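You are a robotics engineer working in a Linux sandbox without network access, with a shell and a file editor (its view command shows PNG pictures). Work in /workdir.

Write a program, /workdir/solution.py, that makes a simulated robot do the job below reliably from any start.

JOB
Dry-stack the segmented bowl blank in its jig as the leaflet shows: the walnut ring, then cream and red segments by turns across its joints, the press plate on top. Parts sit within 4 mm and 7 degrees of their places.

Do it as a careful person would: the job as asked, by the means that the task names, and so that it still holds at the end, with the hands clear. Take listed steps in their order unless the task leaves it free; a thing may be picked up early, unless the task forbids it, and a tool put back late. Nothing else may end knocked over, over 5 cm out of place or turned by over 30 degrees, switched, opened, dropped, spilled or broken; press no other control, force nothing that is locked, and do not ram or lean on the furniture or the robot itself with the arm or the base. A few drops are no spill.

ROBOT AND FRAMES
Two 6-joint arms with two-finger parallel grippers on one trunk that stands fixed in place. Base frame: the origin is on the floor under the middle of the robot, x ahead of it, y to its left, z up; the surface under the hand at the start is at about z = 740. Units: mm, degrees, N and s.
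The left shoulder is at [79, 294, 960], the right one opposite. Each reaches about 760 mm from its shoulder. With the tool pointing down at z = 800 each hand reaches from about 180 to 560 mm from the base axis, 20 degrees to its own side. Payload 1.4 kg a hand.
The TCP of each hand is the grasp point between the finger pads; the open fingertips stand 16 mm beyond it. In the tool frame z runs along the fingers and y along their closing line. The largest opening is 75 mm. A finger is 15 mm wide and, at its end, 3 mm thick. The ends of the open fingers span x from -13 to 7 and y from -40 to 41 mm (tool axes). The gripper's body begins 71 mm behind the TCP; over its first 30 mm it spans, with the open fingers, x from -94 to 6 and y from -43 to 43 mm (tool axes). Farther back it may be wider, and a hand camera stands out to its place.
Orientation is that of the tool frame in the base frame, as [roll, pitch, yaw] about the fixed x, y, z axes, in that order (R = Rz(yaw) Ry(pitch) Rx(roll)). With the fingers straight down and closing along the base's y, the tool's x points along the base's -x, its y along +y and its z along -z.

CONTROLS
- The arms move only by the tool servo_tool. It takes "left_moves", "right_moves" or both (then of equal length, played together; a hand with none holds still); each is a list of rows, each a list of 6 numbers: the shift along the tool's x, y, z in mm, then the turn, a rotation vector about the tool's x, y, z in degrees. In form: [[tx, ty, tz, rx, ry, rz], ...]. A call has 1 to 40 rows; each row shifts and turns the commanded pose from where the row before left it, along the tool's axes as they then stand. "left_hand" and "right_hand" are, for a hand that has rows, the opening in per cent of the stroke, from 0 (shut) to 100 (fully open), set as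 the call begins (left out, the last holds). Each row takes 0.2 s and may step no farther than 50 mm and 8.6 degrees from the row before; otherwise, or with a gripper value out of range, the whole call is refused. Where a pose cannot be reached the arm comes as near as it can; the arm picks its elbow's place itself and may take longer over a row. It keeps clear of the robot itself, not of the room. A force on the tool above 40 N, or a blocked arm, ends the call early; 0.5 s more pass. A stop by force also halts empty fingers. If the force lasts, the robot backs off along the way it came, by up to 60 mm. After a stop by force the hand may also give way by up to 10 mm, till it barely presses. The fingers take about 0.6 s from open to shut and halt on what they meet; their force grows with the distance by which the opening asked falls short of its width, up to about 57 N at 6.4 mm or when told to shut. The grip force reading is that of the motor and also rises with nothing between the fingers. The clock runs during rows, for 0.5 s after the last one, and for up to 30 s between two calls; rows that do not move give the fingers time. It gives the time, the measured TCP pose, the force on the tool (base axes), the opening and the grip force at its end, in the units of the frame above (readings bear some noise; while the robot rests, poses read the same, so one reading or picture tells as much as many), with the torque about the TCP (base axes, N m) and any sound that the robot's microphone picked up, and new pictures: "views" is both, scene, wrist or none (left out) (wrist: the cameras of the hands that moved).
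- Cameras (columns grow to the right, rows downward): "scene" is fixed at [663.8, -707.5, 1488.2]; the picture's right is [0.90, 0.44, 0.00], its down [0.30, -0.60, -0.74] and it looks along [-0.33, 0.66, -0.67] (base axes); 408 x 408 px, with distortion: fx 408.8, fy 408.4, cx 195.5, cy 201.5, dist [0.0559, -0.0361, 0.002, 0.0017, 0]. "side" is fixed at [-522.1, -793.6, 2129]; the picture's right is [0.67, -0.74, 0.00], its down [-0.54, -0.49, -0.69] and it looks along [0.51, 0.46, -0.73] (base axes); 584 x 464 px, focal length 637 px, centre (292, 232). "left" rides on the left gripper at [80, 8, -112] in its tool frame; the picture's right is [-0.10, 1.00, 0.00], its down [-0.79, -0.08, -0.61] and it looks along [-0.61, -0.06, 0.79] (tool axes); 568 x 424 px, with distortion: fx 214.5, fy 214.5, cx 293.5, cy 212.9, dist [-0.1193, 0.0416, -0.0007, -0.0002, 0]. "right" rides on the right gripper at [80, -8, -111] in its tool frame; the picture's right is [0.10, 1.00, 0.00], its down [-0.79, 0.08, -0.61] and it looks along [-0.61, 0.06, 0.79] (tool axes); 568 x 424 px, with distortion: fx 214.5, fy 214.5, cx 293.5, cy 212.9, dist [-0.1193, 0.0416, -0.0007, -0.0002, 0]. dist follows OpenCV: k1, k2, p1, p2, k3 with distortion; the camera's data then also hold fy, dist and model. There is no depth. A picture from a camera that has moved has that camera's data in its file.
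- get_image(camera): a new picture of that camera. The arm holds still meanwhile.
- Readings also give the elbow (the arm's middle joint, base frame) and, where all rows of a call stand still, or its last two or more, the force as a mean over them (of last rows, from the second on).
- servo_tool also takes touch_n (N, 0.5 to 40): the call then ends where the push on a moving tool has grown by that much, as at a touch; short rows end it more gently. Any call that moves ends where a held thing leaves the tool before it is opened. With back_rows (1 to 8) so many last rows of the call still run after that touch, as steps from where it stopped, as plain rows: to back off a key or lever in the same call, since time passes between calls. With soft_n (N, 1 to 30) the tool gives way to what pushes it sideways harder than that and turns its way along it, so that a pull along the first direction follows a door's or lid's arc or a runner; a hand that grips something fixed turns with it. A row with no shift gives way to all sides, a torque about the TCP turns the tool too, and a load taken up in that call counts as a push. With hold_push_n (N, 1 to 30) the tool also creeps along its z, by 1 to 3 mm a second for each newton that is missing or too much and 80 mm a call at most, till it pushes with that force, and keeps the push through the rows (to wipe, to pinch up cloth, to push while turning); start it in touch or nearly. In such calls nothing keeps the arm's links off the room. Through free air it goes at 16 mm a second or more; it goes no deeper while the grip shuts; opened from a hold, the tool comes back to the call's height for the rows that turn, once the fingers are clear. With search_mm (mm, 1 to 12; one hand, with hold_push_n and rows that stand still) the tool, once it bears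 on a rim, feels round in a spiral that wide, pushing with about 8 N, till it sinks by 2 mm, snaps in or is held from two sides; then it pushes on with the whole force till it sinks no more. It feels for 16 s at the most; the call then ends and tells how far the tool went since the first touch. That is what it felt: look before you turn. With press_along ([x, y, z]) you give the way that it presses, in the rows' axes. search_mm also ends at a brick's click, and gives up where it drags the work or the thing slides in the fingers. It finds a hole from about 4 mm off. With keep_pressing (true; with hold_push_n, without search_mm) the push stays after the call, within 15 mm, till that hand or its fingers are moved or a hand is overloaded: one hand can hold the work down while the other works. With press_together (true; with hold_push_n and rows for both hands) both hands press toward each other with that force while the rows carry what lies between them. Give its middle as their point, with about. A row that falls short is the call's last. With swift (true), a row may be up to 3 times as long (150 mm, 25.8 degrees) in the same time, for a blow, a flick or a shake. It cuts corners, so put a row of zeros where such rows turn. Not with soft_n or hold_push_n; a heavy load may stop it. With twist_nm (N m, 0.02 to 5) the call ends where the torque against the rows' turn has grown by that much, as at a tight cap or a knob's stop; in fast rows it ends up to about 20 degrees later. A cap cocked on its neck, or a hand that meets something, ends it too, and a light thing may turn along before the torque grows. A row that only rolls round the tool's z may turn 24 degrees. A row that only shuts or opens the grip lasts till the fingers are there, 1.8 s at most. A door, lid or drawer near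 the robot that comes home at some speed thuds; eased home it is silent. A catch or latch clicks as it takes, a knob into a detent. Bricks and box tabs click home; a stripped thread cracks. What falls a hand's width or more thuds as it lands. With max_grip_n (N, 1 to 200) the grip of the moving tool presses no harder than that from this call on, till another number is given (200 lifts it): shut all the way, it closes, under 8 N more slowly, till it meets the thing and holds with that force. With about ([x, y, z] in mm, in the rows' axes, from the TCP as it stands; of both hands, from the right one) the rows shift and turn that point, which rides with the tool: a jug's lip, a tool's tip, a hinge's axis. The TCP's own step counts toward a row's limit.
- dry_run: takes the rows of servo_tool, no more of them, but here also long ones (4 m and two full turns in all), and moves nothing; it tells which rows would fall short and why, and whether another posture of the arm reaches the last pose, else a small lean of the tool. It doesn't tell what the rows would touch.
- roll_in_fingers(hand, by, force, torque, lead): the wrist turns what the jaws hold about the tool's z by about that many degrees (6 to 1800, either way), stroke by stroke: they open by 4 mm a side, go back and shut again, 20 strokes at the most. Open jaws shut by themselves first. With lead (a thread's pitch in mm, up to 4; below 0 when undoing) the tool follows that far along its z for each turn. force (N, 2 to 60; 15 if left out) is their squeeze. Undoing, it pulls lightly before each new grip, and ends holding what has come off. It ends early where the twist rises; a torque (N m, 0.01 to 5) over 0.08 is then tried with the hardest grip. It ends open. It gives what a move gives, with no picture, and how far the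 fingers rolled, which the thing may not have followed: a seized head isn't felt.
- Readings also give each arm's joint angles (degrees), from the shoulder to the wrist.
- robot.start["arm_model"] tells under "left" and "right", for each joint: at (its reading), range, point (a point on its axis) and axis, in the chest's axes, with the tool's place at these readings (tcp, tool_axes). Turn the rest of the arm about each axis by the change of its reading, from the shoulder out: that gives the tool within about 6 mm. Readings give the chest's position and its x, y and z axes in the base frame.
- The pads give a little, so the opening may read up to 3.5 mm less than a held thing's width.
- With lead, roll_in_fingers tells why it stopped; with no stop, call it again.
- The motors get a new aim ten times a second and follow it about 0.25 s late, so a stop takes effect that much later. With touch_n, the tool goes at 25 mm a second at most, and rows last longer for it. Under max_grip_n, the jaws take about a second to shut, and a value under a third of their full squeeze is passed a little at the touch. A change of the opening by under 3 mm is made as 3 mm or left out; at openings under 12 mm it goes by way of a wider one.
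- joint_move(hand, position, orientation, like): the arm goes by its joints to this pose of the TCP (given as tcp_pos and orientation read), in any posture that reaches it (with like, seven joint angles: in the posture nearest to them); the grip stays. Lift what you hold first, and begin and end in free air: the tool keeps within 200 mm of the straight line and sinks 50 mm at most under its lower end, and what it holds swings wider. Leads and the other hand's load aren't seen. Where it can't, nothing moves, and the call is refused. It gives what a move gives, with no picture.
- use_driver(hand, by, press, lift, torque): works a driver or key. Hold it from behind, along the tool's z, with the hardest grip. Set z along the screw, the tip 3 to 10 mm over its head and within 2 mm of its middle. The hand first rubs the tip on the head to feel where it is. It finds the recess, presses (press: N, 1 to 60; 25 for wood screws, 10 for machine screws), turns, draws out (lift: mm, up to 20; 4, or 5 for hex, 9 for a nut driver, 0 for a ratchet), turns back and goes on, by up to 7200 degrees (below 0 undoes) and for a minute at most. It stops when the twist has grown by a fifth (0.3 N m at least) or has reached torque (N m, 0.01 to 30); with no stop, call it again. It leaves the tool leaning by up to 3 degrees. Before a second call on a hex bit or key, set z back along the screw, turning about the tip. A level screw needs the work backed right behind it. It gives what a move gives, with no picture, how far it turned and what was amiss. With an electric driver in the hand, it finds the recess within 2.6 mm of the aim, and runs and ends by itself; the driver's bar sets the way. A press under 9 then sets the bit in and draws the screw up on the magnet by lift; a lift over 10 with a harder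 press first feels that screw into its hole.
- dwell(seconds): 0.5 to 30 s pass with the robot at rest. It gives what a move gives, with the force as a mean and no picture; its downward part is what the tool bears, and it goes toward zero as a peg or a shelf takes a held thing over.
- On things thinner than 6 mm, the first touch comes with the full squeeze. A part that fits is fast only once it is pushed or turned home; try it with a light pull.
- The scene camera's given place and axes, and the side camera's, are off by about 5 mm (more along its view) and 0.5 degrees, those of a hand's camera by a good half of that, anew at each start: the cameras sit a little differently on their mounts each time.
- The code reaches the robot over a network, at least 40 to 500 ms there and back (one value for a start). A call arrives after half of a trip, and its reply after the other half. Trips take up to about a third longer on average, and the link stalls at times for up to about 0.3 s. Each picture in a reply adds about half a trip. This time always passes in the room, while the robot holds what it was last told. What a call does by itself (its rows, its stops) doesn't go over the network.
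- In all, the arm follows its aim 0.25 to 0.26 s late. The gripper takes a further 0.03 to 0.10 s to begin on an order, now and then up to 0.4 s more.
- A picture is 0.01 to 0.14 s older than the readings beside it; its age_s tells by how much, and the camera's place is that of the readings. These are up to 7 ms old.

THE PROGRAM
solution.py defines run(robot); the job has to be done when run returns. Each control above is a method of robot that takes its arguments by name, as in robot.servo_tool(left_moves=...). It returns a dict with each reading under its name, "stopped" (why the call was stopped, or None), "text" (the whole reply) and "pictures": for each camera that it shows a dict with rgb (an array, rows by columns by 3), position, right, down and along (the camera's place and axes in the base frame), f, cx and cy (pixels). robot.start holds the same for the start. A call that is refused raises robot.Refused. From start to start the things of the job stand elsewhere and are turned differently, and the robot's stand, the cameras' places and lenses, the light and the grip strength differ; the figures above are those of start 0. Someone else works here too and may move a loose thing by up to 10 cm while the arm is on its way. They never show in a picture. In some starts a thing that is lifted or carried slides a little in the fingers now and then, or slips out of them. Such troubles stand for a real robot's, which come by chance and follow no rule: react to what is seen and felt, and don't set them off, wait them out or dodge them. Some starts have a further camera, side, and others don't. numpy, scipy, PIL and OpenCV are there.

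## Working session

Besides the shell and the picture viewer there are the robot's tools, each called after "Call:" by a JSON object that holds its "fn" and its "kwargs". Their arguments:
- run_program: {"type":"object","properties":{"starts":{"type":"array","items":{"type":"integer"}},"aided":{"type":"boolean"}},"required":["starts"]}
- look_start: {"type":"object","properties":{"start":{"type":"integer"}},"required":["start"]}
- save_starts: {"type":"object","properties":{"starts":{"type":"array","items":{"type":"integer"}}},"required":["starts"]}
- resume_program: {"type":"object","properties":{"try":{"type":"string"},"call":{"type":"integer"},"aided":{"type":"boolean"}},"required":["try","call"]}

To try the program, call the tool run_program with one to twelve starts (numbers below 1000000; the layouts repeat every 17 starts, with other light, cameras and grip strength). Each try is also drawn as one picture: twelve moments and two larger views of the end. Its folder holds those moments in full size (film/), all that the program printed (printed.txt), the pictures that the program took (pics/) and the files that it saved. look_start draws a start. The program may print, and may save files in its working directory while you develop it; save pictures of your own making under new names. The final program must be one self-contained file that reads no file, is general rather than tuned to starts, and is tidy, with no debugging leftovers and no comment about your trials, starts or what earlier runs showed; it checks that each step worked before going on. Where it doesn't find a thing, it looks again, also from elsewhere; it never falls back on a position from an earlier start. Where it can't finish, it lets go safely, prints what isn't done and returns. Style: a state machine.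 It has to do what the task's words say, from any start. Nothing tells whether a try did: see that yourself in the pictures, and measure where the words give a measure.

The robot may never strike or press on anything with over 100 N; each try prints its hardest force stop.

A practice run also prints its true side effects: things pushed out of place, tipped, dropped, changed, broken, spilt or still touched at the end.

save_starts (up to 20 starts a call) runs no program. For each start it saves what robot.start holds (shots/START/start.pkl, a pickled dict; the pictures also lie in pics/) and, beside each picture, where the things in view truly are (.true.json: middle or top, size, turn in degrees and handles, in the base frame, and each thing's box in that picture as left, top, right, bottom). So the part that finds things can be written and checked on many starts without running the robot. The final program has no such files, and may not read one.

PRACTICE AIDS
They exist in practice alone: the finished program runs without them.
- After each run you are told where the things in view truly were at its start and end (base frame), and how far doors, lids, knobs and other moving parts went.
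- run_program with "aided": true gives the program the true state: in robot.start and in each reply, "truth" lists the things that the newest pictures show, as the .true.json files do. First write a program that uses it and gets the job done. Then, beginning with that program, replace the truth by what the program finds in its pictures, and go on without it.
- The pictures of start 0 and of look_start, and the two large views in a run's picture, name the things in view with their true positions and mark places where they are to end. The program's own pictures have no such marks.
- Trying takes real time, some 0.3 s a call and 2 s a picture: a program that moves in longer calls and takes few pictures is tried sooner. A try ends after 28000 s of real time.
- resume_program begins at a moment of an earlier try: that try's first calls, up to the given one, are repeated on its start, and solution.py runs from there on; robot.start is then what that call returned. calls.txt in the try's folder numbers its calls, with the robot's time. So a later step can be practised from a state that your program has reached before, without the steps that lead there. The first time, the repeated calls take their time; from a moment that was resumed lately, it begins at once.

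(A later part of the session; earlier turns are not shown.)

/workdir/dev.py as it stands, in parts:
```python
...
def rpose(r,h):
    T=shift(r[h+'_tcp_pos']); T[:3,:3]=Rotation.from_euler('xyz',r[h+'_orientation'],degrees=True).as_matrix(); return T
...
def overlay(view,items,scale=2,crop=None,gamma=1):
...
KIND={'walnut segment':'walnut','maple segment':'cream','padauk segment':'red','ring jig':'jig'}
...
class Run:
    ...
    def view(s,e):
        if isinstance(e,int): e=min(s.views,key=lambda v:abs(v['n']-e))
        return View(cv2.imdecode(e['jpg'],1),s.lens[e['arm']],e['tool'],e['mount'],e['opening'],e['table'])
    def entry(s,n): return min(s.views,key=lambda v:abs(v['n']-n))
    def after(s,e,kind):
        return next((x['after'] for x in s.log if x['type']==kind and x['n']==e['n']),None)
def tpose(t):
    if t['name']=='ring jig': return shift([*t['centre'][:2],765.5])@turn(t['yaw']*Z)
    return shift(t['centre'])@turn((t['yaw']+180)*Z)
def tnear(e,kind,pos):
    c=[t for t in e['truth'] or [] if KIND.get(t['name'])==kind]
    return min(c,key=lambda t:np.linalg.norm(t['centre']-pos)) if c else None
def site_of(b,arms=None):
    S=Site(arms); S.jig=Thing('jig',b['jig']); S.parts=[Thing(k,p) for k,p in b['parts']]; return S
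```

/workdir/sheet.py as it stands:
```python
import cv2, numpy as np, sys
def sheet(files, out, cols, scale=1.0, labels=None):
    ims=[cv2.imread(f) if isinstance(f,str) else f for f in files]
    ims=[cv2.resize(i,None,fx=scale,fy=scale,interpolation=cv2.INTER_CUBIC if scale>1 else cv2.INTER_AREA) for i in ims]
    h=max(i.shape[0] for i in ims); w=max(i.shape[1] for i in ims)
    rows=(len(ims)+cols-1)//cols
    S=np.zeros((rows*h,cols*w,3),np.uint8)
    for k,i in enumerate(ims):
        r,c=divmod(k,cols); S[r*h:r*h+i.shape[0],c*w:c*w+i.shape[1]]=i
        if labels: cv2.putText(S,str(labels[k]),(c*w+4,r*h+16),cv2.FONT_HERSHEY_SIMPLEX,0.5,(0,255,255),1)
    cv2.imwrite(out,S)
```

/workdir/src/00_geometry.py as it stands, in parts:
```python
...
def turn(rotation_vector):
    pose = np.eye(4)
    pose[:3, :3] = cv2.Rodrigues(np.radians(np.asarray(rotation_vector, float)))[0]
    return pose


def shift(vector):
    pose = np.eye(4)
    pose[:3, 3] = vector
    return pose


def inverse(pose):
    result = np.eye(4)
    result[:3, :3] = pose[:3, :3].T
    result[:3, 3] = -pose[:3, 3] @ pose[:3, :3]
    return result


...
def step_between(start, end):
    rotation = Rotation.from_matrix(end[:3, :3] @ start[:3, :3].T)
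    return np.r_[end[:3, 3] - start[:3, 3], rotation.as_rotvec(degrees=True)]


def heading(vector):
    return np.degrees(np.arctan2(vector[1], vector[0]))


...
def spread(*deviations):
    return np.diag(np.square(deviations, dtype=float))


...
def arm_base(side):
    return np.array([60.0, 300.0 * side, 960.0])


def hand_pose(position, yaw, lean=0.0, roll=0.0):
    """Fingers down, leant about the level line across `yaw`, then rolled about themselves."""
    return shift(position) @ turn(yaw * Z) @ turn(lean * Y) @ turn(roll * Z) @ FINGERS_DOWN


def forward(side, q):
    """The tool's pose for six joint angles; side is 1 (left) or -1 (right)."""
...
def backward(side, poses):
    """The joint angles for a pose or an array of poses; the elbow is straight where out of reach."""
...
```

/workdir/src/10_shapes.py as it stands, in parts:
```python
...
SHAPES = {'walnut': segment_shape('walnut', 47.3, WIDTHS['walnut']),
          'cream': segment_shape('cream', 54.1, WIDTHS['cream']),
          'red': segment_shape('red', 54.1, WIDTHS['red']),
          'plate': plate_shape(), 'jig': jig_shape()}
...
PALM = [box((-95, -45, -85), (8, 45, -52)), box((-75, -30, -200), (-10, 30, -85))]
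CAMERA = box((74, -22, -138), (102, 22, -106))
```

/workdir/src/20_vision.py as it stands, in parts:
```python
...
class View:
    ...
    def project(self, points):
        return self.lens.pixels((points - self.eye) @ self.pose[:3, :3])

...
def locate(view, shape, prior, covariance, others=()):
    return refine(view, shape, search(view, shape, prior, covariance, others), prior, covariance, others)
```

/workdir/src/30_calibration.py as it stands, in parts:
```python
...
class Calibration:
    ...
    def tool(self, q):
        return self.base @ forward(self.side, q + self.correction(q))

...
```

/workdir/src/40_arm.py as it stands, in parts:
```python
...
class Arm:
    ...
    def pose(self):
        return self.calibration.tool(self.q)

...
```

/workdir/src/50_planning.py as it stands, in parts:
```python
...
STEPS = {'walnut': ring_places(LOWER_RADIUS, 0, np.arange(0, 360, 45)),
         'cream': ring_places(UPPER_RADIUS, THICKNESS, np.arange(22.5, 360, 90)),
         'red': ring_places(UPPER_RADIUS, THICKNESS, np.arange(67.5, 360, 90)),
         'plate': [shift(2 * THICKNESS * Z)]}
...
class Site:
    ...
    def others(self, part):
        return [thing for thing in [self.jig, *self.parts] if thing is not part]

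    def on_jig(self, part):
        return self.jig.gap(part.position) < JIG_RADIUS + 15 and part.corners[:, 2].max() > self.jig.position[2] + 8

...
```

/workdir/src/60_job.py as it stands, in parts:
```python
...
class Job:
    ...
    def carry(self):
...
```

```bash
cd /workdir && cat > an1.py <<'E'
from dev import *
R=Run(sys.argv[1]); a,b=int(sys.argv[2]),int(sys.argv[3])
last={}
for e in R.log:
    if e['type']=='call':
        h=e['kw'].get('hand') or ('left' if 'left_moves' in e['kw'] else 'right')
        side=1 if h=='left' else -1
        q=backward(side,rpose(e['r'],h)); T=R.cal[h].tool(q)
        if a<=e['n']<=b:
            print(e['n'],e['state'][:7],e['name'][:5],h[0],len(e['kw'].get(h+'_moves',[])),T[:3,3].round(1),'dq',(q-last.get(h,q)).round(2),'F',np.array(e['r'][h+'_force']).round(0),e['r'][h+'_gripper_width'],e['r']['stopped'] or '')
        last[h]=q
    elif a<=e['n']<=b and e['type']=='take_aim':
        B=e['after']; print('   aim: tool goal',(B['goal']@inverse(B['hold']))[:3,3].round(1),'hold',step_between(np.eye(4),B['hold']).round(1), 'q',q.round(0))
E
python an1.py 011_start0 132 158
```

```text
133 approac servo l 3 [409.   57.4 845. ] dq [-0.01  0.02 -0.05  0.04  0.   -0.01] F [-2.  1. -1.] 38.1 
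134 approac servo l 16 [442.7 307.6 846. ] dq [-32.74 -18.64  31.39 -13.76  -0.01 -52.45] F [ 1. -1. -1.] 38.1 
135 approac joint l 0 [442.6 307.3 845.9] dq [ 0.05 -0.    0.03 -0.03  0.    0.05] F [-0. -0. -1.] 38.1 
137 grip servo l 8 [442.8 306.7 793.5] dq [ 0.01  5.68  4.3  -9.8  -0.21 -0.38] F [-5.  1.  0.] 38.1 
138 grip servo l 7 [445.1 305.9 772.3] dq [ 0.08  3.16  0.36 -3.43 -0.   -0.01] F [-3.  1. -0.] 38.1 
139 grip servo l 6 [445.  306.1 772.4] dq [-0.03 -0.03  0.03  0.   -0.   -0.03] F [ 2. -0. -0.] 23.0 
140 grip servo l 7 [443.9 306.7 792.6] dq [-0.07 -2.75 -0.81  3.56  0.    0.03] F [ 2. -1. -1.] 23.0 
141 carry servo l 9 [443.8 306.2 854. ] dq [ 0.06 -6.43 -5.36 11.69  0.   -0.04] F [-2.  1. -2.] 23.0 
142 carry servo l 20 [477.  106.  856.2] dq [ 19.49  32.77 -58.1   25.47  -0.42  84.69] F [-3.  1. -0.] 23.0 
   aim: tool goal [474.7 106.  789.6] hold [ -4.   -0.1  14.7   0.2 179.3   0. ] q [26. 62. 39. 79. 90. -3.]
144 fit_seg servo l 7 [479.2 112.5 812.7] dq [-0.66  1.76  6.67 -7.55  0.26 -0.66] F [-10.   4.  -2.] 23.0 
145 fit_seg servo l 7 [480.1 112.3 801. ] dq [-0.02  0.4   1.84 -2.54 -0.02 -0.02] F [-3.  1. -1.] 23.0 
146 fit_seg servo l 2 [478.5 113.9 797.9] dq [ 0.02 -0.05  0.89 -0.46  0.33  0.02] F [-4.  2. -2.] 23.0 
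   aim: tool goal [473.4 107.  794.6] hold [ -7.1   0.6  18.4   0.3 174.3   0.3] q [25. 64. 49. 68. 91. -4.]
148 fit_seg servo l 6 [475.4 106.  807.3] dq [  1.03   9.21 -19.41  14.52   0.3    1.24] F [-8.  5. -1.] 23.0 
149 fit_seg servo l 2 [474.1 107.2 799.4] dq [-0.08  1.57 -1.1   0.44  0.01  0.32] F [-4.  2. -2.] 23.0 
150 fit_seg servo l 2 [474.4 106.3 803.8] dq [-0.02  0.02 -1.11  0.89 -0.38 -0.32] F [-6.  3. -0.] 23.0 
151 fit_seg servo l 2 [475.9 105.2 808.4] dq [ 0.05  0.4  -1.96  1.15  0.07  0.05] F [-6.  2.  1.] 23.0 
152 fit_seg servo l 2 [473.9 106.2 797.1] dq [ 0.01  2.29 -1.73  0.63 -0.03 -0.09] F [ 4. -2. -2.] 23.0 
153 fit_seg servo l 2 [474.5 105.9 802.4] dq [ 0.02 -0.27 -0.74  0.71  0.   -0.18] F [-3.  1. -1.] 23.0 
154 fit_seg servo l 2 [474.6 106.1 802.5] dq [ 0.02 -0.01  0.01  0.    0.18  0.21] F [-3.  3. -0.] 23.0 
155 fit_seg servo l 2 [477.3 104.1 808.6] dq [ 0.05 -0.22 -1.21  0.44 -0.06  0.05] F [-5.  2.  1.] 23.0 
156 carry servo l 8 [497.8  94.5 833.8] dq [-0.07  0.29 -7.74  0.74 -0.03  0.02] F [ 2. -1. -3.] 23.0 
157 carry servo l 17 [326.2  45.8 857.7] dq [ 12.23 -39.36  69.6  -24.04  -3.9   41.77] F [-1.  1. -1.] 23.0 
   aim: tool goal [327.3  46.1 764. ] hold [ -3.9  -0.1  14.5   0.2 179.    0.3] q [38. 38. 83. 64. 87. 39.]
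```

```bash
cd /workdir && cat > an2.py <<'E'
from dev import *
def in_axes_of(pose, covariance):
    axes = np.kron(np.eye(2), pose[:3, :3]); return axes @ covariance @ axes.T
R=Run(sys.argv[1]); ims=[]
for e in R.views:
    B=e['before']
    if B['hold'] is None: continue
    v=R.view(e); kind=B['parts'][B['part']][0]; prior=v.tool@B['hold']
    fits=[locate(v,SHAPES[kind],prior,in_axes_of(v.tool,spread(s,.8,s,.6,w,.6))) for s,w in((1.2,1.5),(5,9))]
    t=tnear(e,kind,prior[:3,3])
    print(e['n'],kind[0],*[f"{f.support:.2f}/{f.count} {step_between(B['hold'],inverse(v.tool)@f.pose).round(1)}" for f in fits], 'T',step_between(inverse(v.tool)@tpose(t),B['hold'])[:3].round(1) if t else '')
    if str(e['n']) in sys.argv[2:]:
        c=v.project(prior[:3,3]); ims+= [overlay(v,[],5,(c,50),.6)]+[overlay(v,[(SHAPES[kind],f.pose)],5,(c,50),.6) for f in fits]
if ims: cv2.imwrite('v/a.png',np.vstack([np.hstack(ims[i:i+3]) for i in range(0,len(ims),3)]))
E
python an2.py 011_start0 143 147
```

```text
64 w 1.00/12 [ 0.7 -0.1 -0.4 -0.1 -0.5  0.3] 1.00/12 [ 0.9 -0.  -0.7 -0.1 -0.5  0.2] T [-0.7  0.3  1.3]
68 w 1.00/12 [ 0.3  0.1 -0.5  0.   0.2  0.1] 1.00/12 [ 0.5  0.1 -0.7  0.   0.3  0.1] T [-0.9  0.6  0.9]
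78 w 0.98/12 [ 0.4  0.3 -0.6 -0.  -0.3  0.3] 0.99/12 [ 0.6  0.4 -1.  -0.1 -0.2  0.2] T [-2.1  0.9  0.3]
96 w 0.92/12 [ 0.7  0.1 -0.7 -0.1 -0.7  0.4] 0.92/12 [ 1.   0.2 -1.1 -0.1 -0.6  0.4] T [-0.5  0.3  1.1]
99 w 1.00/12 [ 0.1 -0.1 -0.1 -0.   0.2  0.2] 1.00/12 [ 0.2 -0.1 -0.2 -0.   0.2  0.2] T [-1.6  0.4  0.4]
101 w 0.92/12 [ 0.1  0.  -0.1 -0.   0.   0.2] 0.84/14 [ 1.3  0.9 -2.  -0.2 -0.3  0.4] T [-0.7  0.7  0.6]
117 w 1.00/12 [ 0.  -0.1  0.5  0.1 -0.5 -0.1] 1.00/12 [-0.1 -0.1  0.7  0.1 -0.6 -0.1] T [-1.1  0.1 -0.5]
123 w 1.00/12 [ 0.2  0.1 -0.2  0.1  0.2 -0.1] 1.00/12 [ 0.3  0.1 -0.3  0.1  0.4 -0.1] T [-0.8  0.4 -0. ]
126 w 0.77/12 [-0.3 -0.2  0.3 -0.  -0.8 -0. ] 0.75/13 [ 4.6  1.3 -5.9 -0.1  5.2  0.1] T [0.1 1.2 0.5]
143 w 1.00/12 [-1.1 -0.1 -0.1  0.  -0.7 -0.1] 1.00/12 [-1.2 -0.2  0.1  0.1 -0.8 -0.1] T [0.6 0.2 0.5]
147 w 0.78/12 [-0.1  0.2  0.1  0.  -0.5  0.1] 1.00/11 [-3.1  0.8  3.7  0.2 -5.  -0.1] T [-0.2  1.2 -0.2]
158 w 0.67/12 [-0.  -0.4  0.   0.   0.5 -0. ] 1.00/12 [ 3.2 -0.7 -3.9  0.   4.7  0. ] T [-2.9  1.5  4. ]
201 w 0.97/12 [-0.5 -0.1  0.1  0.   0.9 -0.2] 1.00/12 [-1.3 -0.2  1.7  0.  -2.   0.1] T [ 0.2 -0.5 -0.3]
209 w 0.98/12 [-0.1 -0.   0.6 -0.1 -2.1  0. ] 1.00/12 [-0.5 -0.   1.2  0.  -2.5  0.1] T [-0.4 -0.1  0.8]
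213 w 0.86/12 [ 0.4  0.4 -0.5  0.  -0.2  0.1] 0.78/10 [-2.3  0.3 -1.4  0.  13.7 -0.1] T [-0.8 -0.7  0.8]
215 w 0.81/12 [-0.1 -0.2  0.2 -0.1  0.3 -0.1] 0.76/10 [-1.7  0.6 -2.6  0.  14.9  0. ] T [-0.2  0.6 -0.1]
232 w 1.00/12 [-0.5  0.3  1.2 -0.2 -0.2 -0. ] 1.00/12 [-0.9  0.2  1.9 -0.2 -0.4  0.2] T [-0.6 -0.9 -0.3]
243 w 0.93/12 [ 0.  -0.2  0.  -0.   0.1  0. ] 0.93/12 [ 0.1 -0.2 -0.1 -0.   0.2  0. ] T [-2.1 -0.3  1.6]
248 w 0.92/12 [ 0.2  0.1 -0.4  0.1  0.   0.1] 0.92/12 [ 0.3  0.1 -0.6  0.   0.   0. ] T [-2.4 -1.   2.2]
265 w 1.00/14 [-0.2 -0.2  0.3 -0.1 -0.9  0.2] 1.00/14 [-0.3 -0.2  0.5 -0.1 -1.   0.2] T [-1.2  0.   0.9]
269 w 0.77/14 [ 0.  -0.1 -0.  -0.   0.2  0. ] 0.85/14 [ 2.7  0.6 -3.8 -0.   1.5  0.2] T [0.4 0.5 0.4]
271 w 0.89/14 [ 0.1  0.1 -0.2  0.1  0.  -0. ] 0.89/14 [ 0.3  0.1 -0.4  0.1  0.1 -0.1] T [-0.3  0.8  1.2]
280 w 0.70/13 [-0.2 -0.1  0.3 -0.1  0.   0. ] 0.73/12 [-0.9  0.  -4.3  0.2 17.5 -0.1] T [-0.   0.6  0.9]
296 w 1.00/13 [-0.4 -0.2  0.6  0.2 -1.  -0.1] 1.00/13 [-0.6 -0.1  1.   0.2 -1.3 -0.2] T [0.3 0.3 0.1]
299 w 0.86/13 [ 0.   0.  -0.   0.1  0.2 -0.1] 0.86/13 [ 0.1  0.  -0.1  0.1  0.2 -0.1] T [-0.8 -0.3  0.8]
303 w 0.79/13 [ 0.6 -0.  -0.9 -0.1  0.3 -0.1] 0.71/12 [-2.9 -0.6  0.5  0.1 10.3 -0.1] T [-1.2  0.5  0.5]
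323 w 1.00/12 [-0.1 -0.  -0.3  0.1 -0.5 -0.2] 1.00/12 [-0.1 -0.  -0.4  0.  -0.5 -0.1] T [-0.7 -0.8 -0. ]
328 w 0.95/12 [-0.2 -0.1  0.4 -0.  -0.1  0.1] 0.95/12 [-0.4 -0.1  0.8 -0.  -0.2  0. ] T [-0.7 -0.3 -0.1]
337 w 0.85/12 [-1.  -0.5  0.8  0.2 -2.1  0. ] 0.85/13 [-1.8 -0.7  1.9 -0.  -3.3 -0.1] T [-2.1  0.3  0.8]
392 c 0.99/14 [-0.  -0.1  1.3 -0.1  0.6 -0.1] 0.67/10 [-7.5  0.4  1.2  0.  21.2  0.1] T [-1.5 -0.6 -0.6]
397 c 0.98/14 [-0.1 -0.   0.2 -0.1 -0.1  0.1] 0.70/9 [-8.4  0.2  0.5  0.1 21.4 -0.2] T [-1.1 -0.1  0.6]
406 c 1.00/14 [ 0.   0.  -0.   0.1  0.   0. ] 0.67/9 [-9.   0.2  1.3  0.1 21.1 -0.1] T [-2.6 -0.7  0.9]
```

View /workdir/v/a.png

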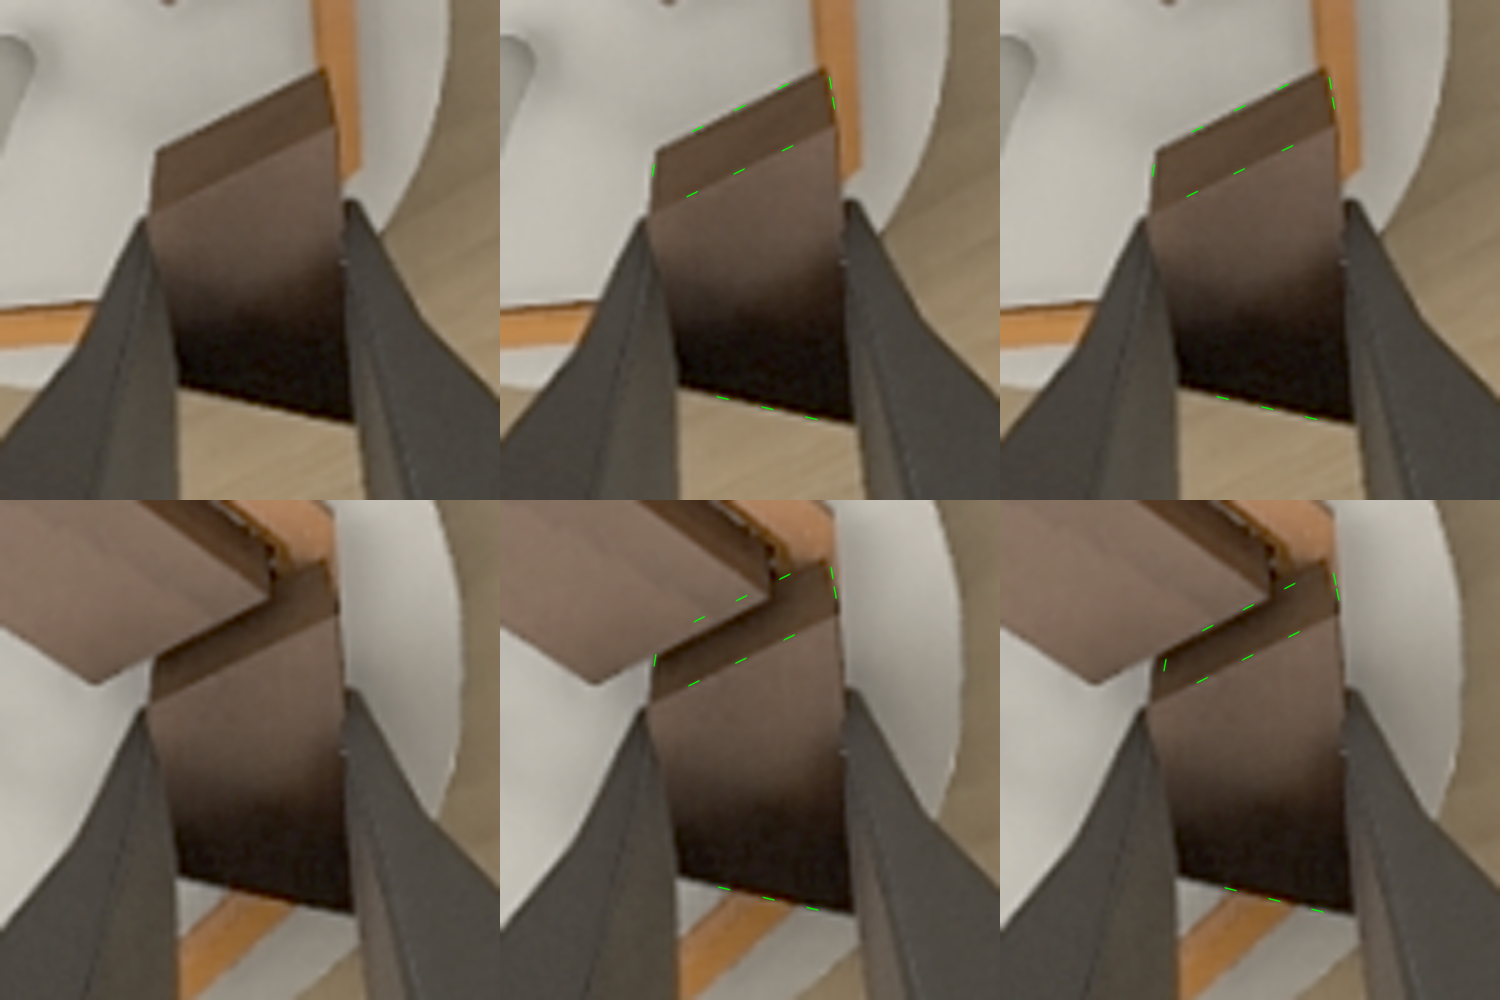

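```bash
cd /workdir && grep -v '^ *$' runs/011_start12/printed.txt | grep -v -E '\] (approach|carry|release|fit_segment|grip.*) $' | grep -v grip | tail -32 | cut -c1-150; python an1.py 011_start12 343 364
```

```text
[178 324s 44c] plan walnut [229.  397.7 758.5] tilt 1 left cost 1.1 lean 0 -> jig [ 32.5 -32.5   9. ]
[209 374s 45c] inspect miss [-2.8 -0.5  2.5 -0.1 -0.4 -2.5]
[209 374s 45c] plan walnut [346.8  64.5 777.8] tilt 0 left cost 1.8 lean 10 -> jig [-32.5  32.5   9. ]
[239 428s 46c] inspect miss [ 0.2  0.2 -0.8  0.3  0.  -1. ]
[239 428s 46c] plan walnut [218.4 477.7 758.5] tilt 0 left cost 1.1 lean 0 -> jig [-45.9   0.    9. ]
[263 473s 47c] inspect miss [-0.1 -0.2 -1.5  0.4 -0.   0.6]
[263 473s 47c] plan walnut [343.2 316.4 758.5] tilt 1 left cost 1.1 lean 0 -> jig [-32.5 -32.5   9. ]
[294 520s 48c] inspect miss [-0.5  0.1 -0.8 -0.3 -0.2 -0.9]
[294 520s 48c] plan walnut [413.8 349.3 758.5] tilt 1 left cost 1.1 lean 0 -> jig [ -0.  -45.9   9. ]
[328 571s 50c] inspect miss [ 0.3 -0.4  0.1 -0.1  0.1 -0.9]
[328 571s 50c] plan walnut [275.4 323.8 758.5] tilt 0 left cost 1.4 lean 10 -> jig [-0.  45.9  9. ]
fit_segment: the part is blocked on its way
[357 614s 50c] recover 
[362 626s 50c] set_aside 
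set_aside: the left arm did not get where it was sent
[362 626s 50c] recover 
[367 633s 50c] set_aside 
set_aside: the left arm did not get where it was sent
[367 633s 51c] recover 
[372 639s 51c] set_aside 
set_aside: the left arm did not get where it was sent
[372 639s 51c] recover 
[377 645s 51c] set_aside 
set_aside: the left arm did not get where it was sent
[377 645s 51c] recover 
[382 651s 51c] set_aside 
set_aside: the left arm did not get where it was sent
not done: 2 x walnut not in place
not done: 4 x cream not in place
not done: 4 x red not in place
not done: 1 x plate not in place
[384 661s 51c] finish 
343 grip servo l 7 [280.7 320.7 794.5] dq [ 0.07 -4.96 -1.73  6.36 -0.01 -0.09] F [-0.  0. -0.] 23.1 
344 carry servo l 8 [283.7 321.6 855.4] dq [-0.08 -9.84 -7.36 16.68  0.02  0.03] F [ 2. -0.  0.] 23.1 
345 carry servo l 19 [314.1 143.7 855.2] dq [ 38.15  16.97 -18.62  -2.98  -5.49 -45.45] F [-0.  1.  0.] 23.1 
   aim: tool goal [314.9 142.3 790.1] hold [  -0.9    0.3   15.7    0.3 -170.9    0.3] q [ 30.  14. 118.  41.  95.  24.]
347 fit_seg servo l 7 [315.8 154.2 811.8] dq [-2.14  5.43  4.44 -8.97 -1.11 -2.47] F [-0.  1. -1.] 23.1 
348 fit_seg servo l 2 [316.8 152.4 811.8] dq [ 0.14 -0.03  0.04 -0.4   0.08  0.91] F [ 0. -1. -1.] 23.1 
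349 fit_seg servo l 2 [316.  152.  812.1] dq [-0.09 -0.02 -0.03  0.14 -0.57 -0.68] F [-0.  0.  0.] 23.1 
350 fit_seg servo l 7 [315.9 150.4 807. ] dq [ 0.32  0.86  0.2  -1.01  0.12  0.22] F [ 1. -0.  8.] 23.1 
351 fit_seg servo l 2 [317.4 151.  807. ] dq [-0.23  0.17 -0.24  0.07 -0.   -0.03] F [-3.  1.  5.] 23.1 
352 fit_seg servo l 2 [317.4 150.1 807.1] dq [ 0.12  0.15 -0.25  0.19 -0.04  0.02] F [-2.  2.  6.] 23.1 
353 fit_seg servo l 2 [317.9 149.8 807.1] dq [-0.01  0.16 -0.23  0.16 -0.04 -0.  ] F [ 1. -0.  5.] 23.1 
354 fit_seg servo l 2 [318.7 150.  806.9] dq [-0.08  0.24 -0.28  0.18  0.06  0.03] F [-2.  2.  4.] 23.1 
355 fit_seg servo l 2 [319.5 150.1 807.2] dq [-0.12  0.4  -0.64  0.65 -0.06 -0.  ] F [ 1. -2.  6.] 23.1 
356 fit_seg servo l 2 [319.7 149.6 807.1] dq [ 0.05  0.16 -0.2   0.13 -0.04 -0.05] F [-1.  1.  6.] 23.1 
357 fit_seg servo l 2 [320.2 149.5 807.2] dq [-0.03  0.41 -0.64  0.68  0.05  0.19] F [-1. -1.  6.] 23.1 
358 carry servo l 7 [321.  149.1 853.3] dq [-0.06 -5.55 -4.67 10.   -0.02 -0.07] F [ 0. -1.  1.] 23.1 
359 carry servo l 35 [221.1  14.9 854. ] dq [  34.45    2.8    -4.64    8.7   -12.69 -111.45] F [-1.  3. -0.] 23.1 
   aim: tool goal [220.   15.  764.7] hold [  -1.1    0.3   15.6    0.7 -171.     0.5] q [ 63.  19. 111.  51.  81. -89.]
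361 set_asi servo l 10 [219.7  17.  816.6] dq [ 0.16  3.78  4.42 -8.06  0.09  0.33] F [0. 1. 3.] 23.1 
362 set_asi joint l 0 [219.9  17.5 815.5] dq [-0.06  0.29 -0.15  0.16 -0.01 -0.01] F [ 0.  1. -1.] 23.1 
363 carry servo l 7 [220.4  16.7 854.1] dq [-0.1  -4.21 -4.09  8.11  0.01 -0.07] F [-0.  2. -1.] 23.1 
364 carry servo l 5 [220.   16.3 853.9] dq [ 0.09  0.05 -0.01 -0.03  0.   -0.01] F [-2.  4. -0.] 23.1 
```

```bash
cd /workdir; grep -l dry_run runs/*/calls.txt | head; python - <<'E'
from dev import *
R=Run('011_start12')
for e in R.log:
    if e['type']=='call' and e['n']==361: print(e['r']['text']); print({k:v for k,v in e['r'].items() if k!='text'}.keys()); T=R.cal['left'].tool(backward(1,rpose(e['r'],'left'))); print(T); print(carry(T,CAMERA).min(0),carry(T,np.vstack(PALM)).min(0))
e=R.entry(346)
for t in e['truth']:
    if t['centre'][2]>770 or 'jig' in t['name']: print(t['name'],np.array(t['centre']),t['yaw'])
S=site_of(R.after(e,'track_jig'))
print(S.jig.position)
for p in S.parts:
    if S.on_jig(p):
        t=tnear(e,p.kind,p.position); print(p.position,step_between(tpose(t),p.pose))
v=R.view(e)
cv2.imwrite('v/a.png',overlay(v,[(p.shape,p.pose,(0,255,0),S.others(p)) for p in S.parts if S.on_jig(p)],4,(v.project(S.jig.position+[0,20,0]),110),.7))
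E
```

```text
runs/002_start0/calls.txt
runs/006_start1/calls.txt
time_s: 625.7
left_tcp_pos: [223.8, 17.9, 818.0]
left_orientation: [-178.9, 9.3, 28.6]
left_force: [0.3, 0.7, 2.8]
left_torque: [0.06, 0.04, -0.05]
left_gripper_width: 23.1
left_finger_force: 34.7
left_joint angles: [62.7, 22.6, 0.0, 115.1, 43.3, 80.7, -88.8]
left_elbow: [116.1, 192.0, 1203.9]
left hand out of reach, approached as far as the arm can: row 4 (row 4: the arm would meet the robot's body; short by 9.0 mm and 0.0 degrees)
right_tcp_pos: [288.7, -400.8, 981.4]
right_orientation: [179.3, -2.7, 155.2]
right_force: [0.1, -0.3, -0.2]
right_torque: [0.0, 0.02, 0.0]
right_gripper_width: 0.0
right_finger_force: 18.5
right_joint angles: [-24.3, 7.2, 0.0, 97.1, 78.4, 89.3, 0.5]
right_elbow: [108.0, -322.1, 1221.9]
left joints allow a turn about the tool's z of: [20.0, -220.0]
chest position: [0.2, -0.0, 960.1]
chest axes: [[1.0, 0.0, 0.0], [0.0, 1.0, 0.0], [0.0, 0.0, 1.0]]
dict_keys(['stopped', 'time_s', 'left_tcp_pos', 'left_orientation', 'left_force', 'left_torque', 'left_gripper_width', 'left_finger_force', 'left_joint angles', 'left_elbow', 'left hand out of reach, approached as far as the arm can', 'right_tcp_pos', 'right_orientation', 'right_force', 'right_torque', 'right_gripper_width', 'right_finger_force', 'right_joint angles', 'right_elbow', "left joints allow a turn about the tool's z of", 'chest position', 'chest axes'])
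[[  0.85   0.51  -0.14 219.74]
 [  0.5   -0.86  -0.08  17.04]
 [ -0.16  -0.    -0.99 816.56]
 [  0.     0.     0.     1.  ]]
[286.12  43.11 905.21] [123.21 -65.45 866.46]
ring jig [315.  97. 779.] 41.0
walnut segment [286. 133. 775.] -139.0
walnut segment [269. 102. 775.] -95.0
walnut segment [317. 144. 841.] 176.0
walnut segment [361.  95. 775.] 86.0
walnut segment [342. 131. 775.] 142.0
walnut segment [279.  68. 775.] -50.0
walnut segment [311.  52. 775.] -5.0
[315.08  96.55 765.81]
[279.61  67.85 773.93] [ 0.61 -0.15 -1.07  0.23 -0.2  -0.34]
[285.95 133.24 774.03] [-0.05  0.24 -0.97  0.08  0.12 -0.74]
[311.5   51.21 774.92] [ 0.5  -0.79 -0.08  0.07 -0.23  0.08]
[318.12 143.89 838.97] [ 1.12 -0.11 -2.03  0.08 -1.23 -0.  ]
[361.53  94.28 774.23] [ 0.53 -0.72 -0.77 -0.17  0.22 -0.38]
[347.43 126.8  775.23] [  5.43  -4.2    0.23  -0.27  -0.13 -10.5 ]
[269.65 100.82 773.26] [ 0.65 -1.18 -1.74 -0.03  0.22 -0.17]
```

View /workdir/v/a.png

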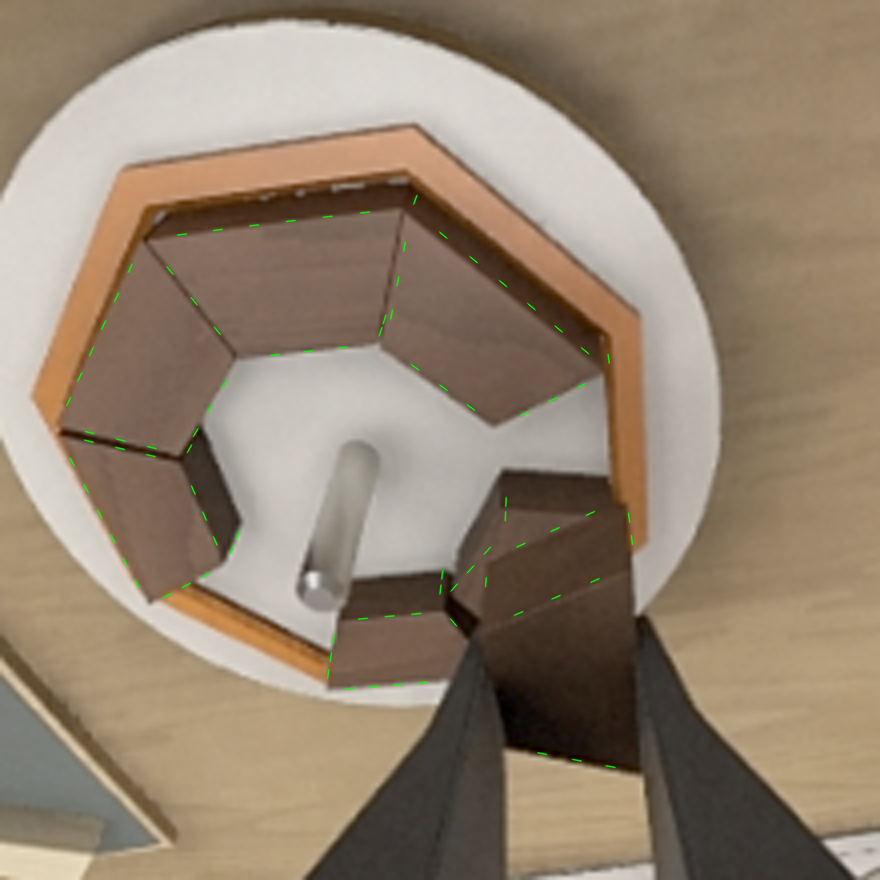

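```bash
cd /workdir && grep -h dry_run runs/00[26]_*/calls.txt | head -3 | cut -c1-300; grep -i -h -A6 'dry' runs/006_start1/printed.txt | head -20 | cut -c1-400; grep -n dry_run *.py | head
```

```text
66 73.2 s dry_run
3 2.4 s dry_run
4 2.4 s dry_run
```

```bash
cd /workdir && cat > an3.py <<'E'
from dev import *
# true misses of the parts in the jig over time (only changes)
R=Run(sys.argv[1]); seen={}
for e in R.views:
    J=[t for t in e['truth'] or [] if t['name']=='ring jig']
    if not J: continue
    yaw=heading(e['before']['jig'][:3,0]) if e['before']['jig'] is not None else 0
    J=tpose(J[0]); J=J@turn(-45*round(step_between(turn(yaw*Z),J)[5]/45)*Z)
    if 'J' not in seen or np.abs(step_between(seen['J'],J)).max()>1.1: print(e['n'],e['state'],'JIG',J[:2,3],heading(J[:3,0])); seen['J']=J
    for t in e['truth']:
        k=KIND.get(t['name'])
        if k in(None,'jig'): continue
        P=inverse(J)@tpose(t)
        if np.hypot(*P[:2,3])>80 or P[2,3]>(12 if k=='walnut' else 30) or P[2,3]<5: continue
        i=np.argmin([np.linalg.norm(p[:3,3]-P[:3,3]) for p in STEPS[k]]); m=step_between(np.eye(4),inverse(STEPS[k][i])@P)[[0,1,2,5]]
        if (k,i) not in seen or np.abs(seen[k,i]-m).max()>1.2:
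            print(e['n'],e['state'],k[0],i,m.round(1),'' if (k,i) not in seen else 'moved'); seen[k,i]=m
E
python an3.py 011_start12; python an3.py 011_start0; grep -n -B2 -A8 dry_run runs/006_start1/*.py 2>/dev/null | head -30; ls runs/006_start1
```

```text
4 calibrate JIG [315.  97.] -3.999999999999996
85 inspect w 2 [-0.1 -0.8  0.5 -0. ] 
119 fit_segment w 2 [-3.1 -1.   0.5  3. ] moved
133 inspect w 1 [-1.6 -2.1  0.5 -0. ] 
145 carry w 1 [ 0.4 -1.2  0.5  2. ] moved
153 fit_segment w 1 [-2.4 -1.4  0.5 -0. ] moved
161 fit_segment w 1 [-3.2 -0.8  0.5  3. ] moved
166 fit_segment w 1 [-7.9 -3.2  0.5 11. ] moved
178 inspect w 0 [-0.2  0.2  0.5 -0. ] 
209 inspect w 7 [-1.  -1.3  0.5 -0. ] 
239 inspect w 3 [ 1.1 -0.5  0.5 -0. ] 
263 inspect w 4 [ 0.9 -0.7  0.5  1. ] 
285 fit_segment w 4 [ 1.8  0.3  0.5 -1. ] moved
294 inspect w 5 [ 0.3  0.2  0.5 -1. ] 
315 fit_segment w 5 [ 1.7  0.3  0.5 -1. ] moved
328 inspect w 6 [ 0.9 -0.7  0.5 -1. ] 
360 carry w 1 [-5.1 -3.   0.5 10. ] moved
4 calibrate JIG [455.  64.] 15.000000000000002
85 inspect w 2 [ 0.8 -0.6  0.5 -0. ] 
106 inspect w 3 [-0.9 -0.3  0.5 -0. ] 
132 inspect w 4 [ 0.5 -1.5  0.5  0. ] 
158 carry w 3 [-0.6  1.1  0.5 -0. ] moved
158 carry w 2 [-1.2 -0.   0.5 -0. ] moved
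220 inspect w 1 [ 1.3 -0.1  0.5 -0. ] 
253 inspect w 5 [-1.8 -0.8  0.5  0. ] 
280 fit_segment w 1 [-1.8 -0.8  0.5  1. ] moved
285 inspect w 0 [-0.2 -0.3  0.5  2. ] 
299 fit_segment w 4 [-0.2 -0.3  0.5  0. ] moved
299 fit_segment w 5 [-0.1  0.2  0.5  0. ] moved
303 fit_segment w 4 [1.  0.4 0.5 0. ] moved
303 fit_segment w 5 [ 1.3 -0.1  0.5 -1. ] moved
311 inspect w 6 [1.  0.4 0.5 0. ] 
349 inspect w 7 [ 1.8 -1.   0.5 -0. ] 
411 inspect c 2 [-1.2 -0.6  0.5 -0.5] 
87-        o=[]
88-        for row in([0,0,-1500,0,0,0],[-1500,0,0,0,0,0],[0,1500,0,0,0,0]):
89:            t=robot.dry_run(left_moves=[row])['text']; o.append(re.search(r'short by ([\d.]+ mm and [\d.]+)',t).group(1))
90-        out.append(f'{tag} {o}')
91-    A.jm([400,120,870],down(30,-5)); probe('jm')
92-    A.go(A.p,A.R,hold=5); probe('zero')
93-    for name,row in(('x.14',[.14,0,0,0,0,0]),('y.54',[0,.54,0,0,0,0]),('y.5',[0,.5,0,0,0,0]),('rz.06',[0,0,0,0,0,.06]),('ry.14',[0,0,0,0,.14,0]),('zero',[0]*6)):
94-        A.jm([400,120,870],down(30,-5))
95-        for k in range(20): robot.servo_tool(left_moves=[row])
96-        robot.servo_tool(left_moves=[[-10*x for x in row]]*2); probe(name)
97-    A.jm([400,120,870],down(30,-5)); q0=A.q.copy()
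calls.txt
film
film.png
log.pkl
pics
printed.txt
solution.py
```

```bash
cd /workdir && cat > an1.py <<'E'
from dev import *
R=Run(sys.argv[1]); a,b=int(sys.argv[2]),int(sys.argv[3])
last={}; B=None
for e in R.log:
    if e['type']=='call':
        h=e['kw'].get('hand') or ('left' if 'left_moves' in e['kw'] else 'right')
        if h+'_tcp_pos' not in e['r']: continue
        side=1 if h=='left' else -1
        q=backward(side,rpose(e['r'],h)); T=R.cal[h].tool(q)
        if a<=e['n']<=b:
            m=step_between(np.eye(4),inverse(B['goal'])@T@B['hold']).round(1) if B and B['hold'] is not None else T[:3,3].round(1)
            print(e['n'],e['state'][:5],len(e['kw'].get(h+'_moves',[])),m,'dq',(q-last.get(h,q)).round(1),'Fz',round(e['r'][h+'_force'][2]),e['r']['stopped'] or '')
        last[h]=q
    elif e['type'] in('take_aim','state'):
        B=e['after']
        if a<=e['n']<=b and e['type']=='take_aim':
            V=R.entry(e['n']); k=B['parts'][B['part']][0]; t=tnear(V,k,(T@B['hold'])[:3,3]); J=tnear(V,'jig',T[:3,3]); s=''
            if t and J:
                J=tpose(J); J=J@turn(-45*round(step_between(B['jig'],J)[5]/45)*Z)
                s=step_between(np.eye(4),inverse(J@inverse(B['jig'])@B['goal'])@tpose(t))[[0,1,2,5]].round(1)
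            print('   aim',step_between(np.eye(4),inverse(B['goal'])@T@B['hold']).round(1),'true',s,'q',q.round(0))
E
python an1.py 011_start12 144 177
```

```text
144 carry 25 [ 0.6  0.6 65.8  0.2 -0.4 -0. ] dq [ 11.2   9.7 -15.1   5.3  -0.8 -82. ] Fz 0 
   aim [ 0.3  1.4 65.4  0.3 -0.  -0.1] true [-0.3  1.2 66.5 -0. ] q [ 39.  31.  93.  56.  90. -57.]
146 fit_s 7 [ 0.6  7.9 21.5  0.1  0.1  0.1] dq [-0.5  5.3  2.2 -7.4 -0.  -0.3] Fz 0 
147 fit_s 7 [-0.1  9.7  9.4  0.2  0.1 -0.3] dq [-0.2  1.4  0.8 -2.2  0.1 -0.6] Fz 0 
   aim [ 0.2  8.3 10.3  0.1  0.7 -0.5] true [ 0.2  8.2 10.5 -1. ] q [ 39.  38.  96.  47.  90. -58.]
149 fit_s 6 [-1.8 -0.4  7.6  0.  -0.1  0.2] dq [ 0.1 -1.6  3.3 -2.2 -0.7  0.8] Fz -1 
150 fit_s 2 [-0.7 -0.8  7.3 -0.1 -0.5  0.3] dq [-0.  -0.   0.1 -0.2 -0.4  0.1] Fz 0 
151 fit_s 2 [-0.5 -0.3  7.3 -0.1 -0.7 -0. ] dq [-0.1 -0.   0.  -0.1 -0.2 -0.4] Fz 0 
152 fit_s 2 [ 0.1 -0.5  7.2 -0.2 -0.8 -0.2] dq [ 0.1  0.  -0.   0.  -0.1 -0.2] Fz 0 
   aim [ 5.2  0.9  1.2 -0.  -8.8 -0.5] true [-0.2  0.2  7.5 -1. ] q [ 39.  36. 100.  44.  88. -57.]
154 fit_s 2 [ 1.8  0.6 14.2  0.9 -8.2  1.1] dq [-0.  -2.   0.   1.6  0.9  1.6] Fz 2 
155 fit_s 2 [ 3.9 -1.6  7.4  0.2 -7.8 -1.4] dq [ 0.6  1.1  0.  -0.4  0.  -1.9] Fz 0 
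156 fit_s 2 [10.  -4.7  8.2  0.9 -6.6 -3.2] dq [ 1.8 -0.  -0.  -0.   1.4 -0. ] Fz -1 
157 fit_s 2 [ 6.7 -3.8  8.8  1.7 -5.6 -1.7] dq [ 0.1 -0.   0.   0.   1.3  1.7] Fz 1 
158 fit_s 2 [ 3.5 -0.9  8.4  2.1 -4.6 -2.7] dq [-0.1  0.2 -0.1  0.   1.1 -1.1] Fz 0 
159 fit_s 2 [ 3.2 -0.2  8.8  2.7 -4.3 -1.7] dq [ 0.1  0.  -0.  -0.2  0.5  1.2] Fz 0 
160 fit_s 2 [ 3.1  0.1  9.1  2.8 -4.2 -1.8] dq [ 0.  -0.  -0.   0.   0.1 -0.1] Fz 0 
   aim [-1.6 -0.7 13.7  2.8  2.6 -1.1] true [-2.1 -0.9 15.5 -1. ] q [ 41.  35. 100.  45.  94. -56.]
162 fit_s 2 [ 0.9  1.5  8.1  3.1  2.1 -1.3] dq [-0.   0.7  0.1 -1.4 -0.2 -0.1] Fz -1 
163 fit_s 2 [-5.   3.2  7.   1.8  0.8  0.5] dq [-1.7  0.1 -0.1  0.3 -1.7 -0. ] Fz -2 
164 fit_s 2 [-1.2  0.8  8.9  1.2 -0.4  0.5] dq [-0.  -0.5  0.1  0.2 -1.4 -0. ] Fz 0 
165 fit_s 2 [ 0.6  0.   8.4  0.7 -1.  -0. ] dq [-0.   0.  -0.  -0.  -0.7 -0.5] Fz -1 
   aim [-0.4  0.5  9.7  0.7 -1.  -0.4] true [-0.2  0.2 10.5 -0. ] q [ 39.  36. 100.  45.  90. -57.]
167 fit_s 2 [ 0.   0.   9.7  0.7 -1.1 -0.2] dq [ 0.  -0.1  0.1 -0.1 -0.1  0.3] Fz -1 
168 fit_s 2 [-0.2  0.1  9.7  0.6 -1.1 -0.2] dq [-0.1  0.1 -0.1  0.1 -0.1 -0.1] Fz 0 
169 fit_s 2 [ 0.5 -0.5  9.5  0.5 -1.2 -0.2] dq [ 0.1  0.  -0.   0.  -0.1  0.1] Fz 1 
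170 fit_s 2 [-0.1 -0.1  9.5  0.6 -1.2 -0.2] dq [-0.1 -0.1  0.1 -0.1  0.1 -0.1] Fz 0 
171 fit_s 2 [ 0.  -0.1  9.5  0.5 -1.2 -0.4] dq [ 0.   0.1 -0.1  0.1 -0.1 -0.2] Fz 0 
172 fit_s 2 [ 0.4 -0.3  9.5  0.5 -1.3 -0.4] dq [ 0.  -0.   0.1 -0.1 -0.1  0. ] Fz 0 
173 fit_s 2 [ 0.3 -0.3  9.5  0.5 -1.3 -0.4] dq [-0. -0.  0. -0.  0. -0.] Fz -1 
174 fit_s 7 [-0.1  0.2  0.6 -0.1 -0.2  0.1] dq [ 0.2  2.1 -1.1  0.1  0.6  0.6] Fz -1 
175 relea 3 [ 0.1  0.3  0.6 -0.  -0.3  0.1] dq [ 0.  -0.1  0.1 -0.2 -0.   0. ] Fz -1 
176 relea 8 [ 0.1  0.7 27.4 -0.1 -0.2  0.2] dq [-0.1 -2.8 -2.2  5.2  0.   0. ] Fz -2 
177 inspe 6 [360.9  96.  845.6] dq [-0.  -2.6 -2.7  5.4  0.  -0.1] Fz 0 
```

```bash
cd /workdir
cat src/00_geometry.py > solution.py && cat >> solution.py <<'E'
import re, pickle
def run(robot):
    out=[]
    for h,side in(('left',1),):
        r=robot.start
        T=shift(r[h+'_tcp_pos']); T[:3,:3]=Rotation.from_euler('xyz',r[h+'_orientation'],degrees=True).as_matrix()
        q0=backward(side,T); first=True
        for z in(762,800):
          for y in(-80,0,80,160,240,320,400,480,560):
            for rel in(-100,-70,-35,0,35,70,100):
              for lean in (0,):
                yaw=heading(np.array([230,y,0])-arm_base(side))+rel
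                G=hand_pose([300,y,z],yaw,lean); q1=backward(side,G)
                if abs(q1[5])>117: continue
                P=[forward(side,q) for q in np.linspace(q0,q1,8)]+[shift([-20*k,0,0])@G for k in range(1,10)]
                rows=[step_between(np.eye(4),inverse(a)@b).tolist() for a,b in zip(P,P[1:])]
                t=robot.dry_run(**{h+'_moves':rows})
                out.append((z,y,yaw,lean,t['text']))
                if first: print(t); print(robot.dry_run(**{h+'_moves':rows[:3]})); first=False
    pickle.dump(out,open('dry.pkl','wb')); print(' '*3000)
E
```

```text
(no output)
```

Call:
{"fn": "run_program", "kwargs": {"starts": [12]}}

```text
start 12: the program ran to its end; ended at 12 s after 127 calls; force stops 0; side effects: none; picture: runs/012_start12/film.png
truly, at the start (base frame, mm): ring jig middle [315.0, 97.0, 779.0], turned 41.0 degrees; walnut segment middle [220.0, 329.0, 758.0], turned -95.0 degrees; walnut segment middle [234.0, 397.0, 758.0], turned -153.0 degrees; walnut segment middle [223.0, 478.0, 758.0], turned 40.0 degrees; walnut segment middle [280.0, 323.0, 758.0], turned -100.0 degrees; walnut segment middle [289.0, 412.0, 758.0], turned -93.0 degrees; walnut segment middle [298.0, 502.0, 758.0], turned -99.0 degrees; walnut segment middle [344.0, 316.0, 758.0], turned -92.0 degrees; walnut segment middle [414.0, 347.0, 758.0], turned -87.0 degrees; maple segment middle [232.0, -193.0, 758.0], turned 3.0 degrees; padauk segment middle [236.0, -273.0, 758.0], turned 163.0 degrees; maple segment middle [307.0, -110.0, 758.0], turned -82.0 degrees; padauk segment middle [311.0, -214.0, 758.0], turned -88.0 degrees; maple segment middle [371.0, -107.0, 758.0], turned -94.0 degrees; padauk segment middle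 [375.0, -211.0, 758.0], turned -87.0 degrees; maple segment middle [456.0, -91.0, 758.0], turned -114.0 degrees
truly, at the end (base frame, mm): ring jig middle [315.0, 97.0, 779.0], turned 41.0 degrees; walnut segment middle [220.0, 329.0, 758.0], turned -95.0 degrees; walnut segment middle [234.0, 397.0, 758.0], turned -153.0 degrees; walnut segment middle [223.0, 478.0, 758.0], turned 40.0 degrees; walnut segment middle [280.0, 323.0, 758.0], turned -100.0 degrees; walnut segment middle [289.0, 412.0, 758.0], turned -93.0 degrees; walnut segment middle [298.0, 502.0, 758.0], turned -99.0 degrees; walnut segment middle [344.0, 316.0, 758.0], turned -92.0 degrees; walnut segment middle [414.0, 347.0, 758.0], turned -87.0 degrees; maple segment middle [232.0, -193.0, 758.0], turned 3.0 degrees; padauk segment middle [236.0, -273.0, 758.0], turned 163.0 degrees; maple segment middle [307.0, -110.0, 758.0], turned -82.0 degrees; padauk segment middle [311.0, -214.0, 758.0], turned -88.0 degrees; maple segment middle [371.0, -107.0, 758.0], turned -94.0 degrees; padauk segment middle [375.0, -211.0, 758.0], turned -87.0 degrees; maple segment middle [456.0, -91.0, 758.0], turned -114.0 degrees
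```

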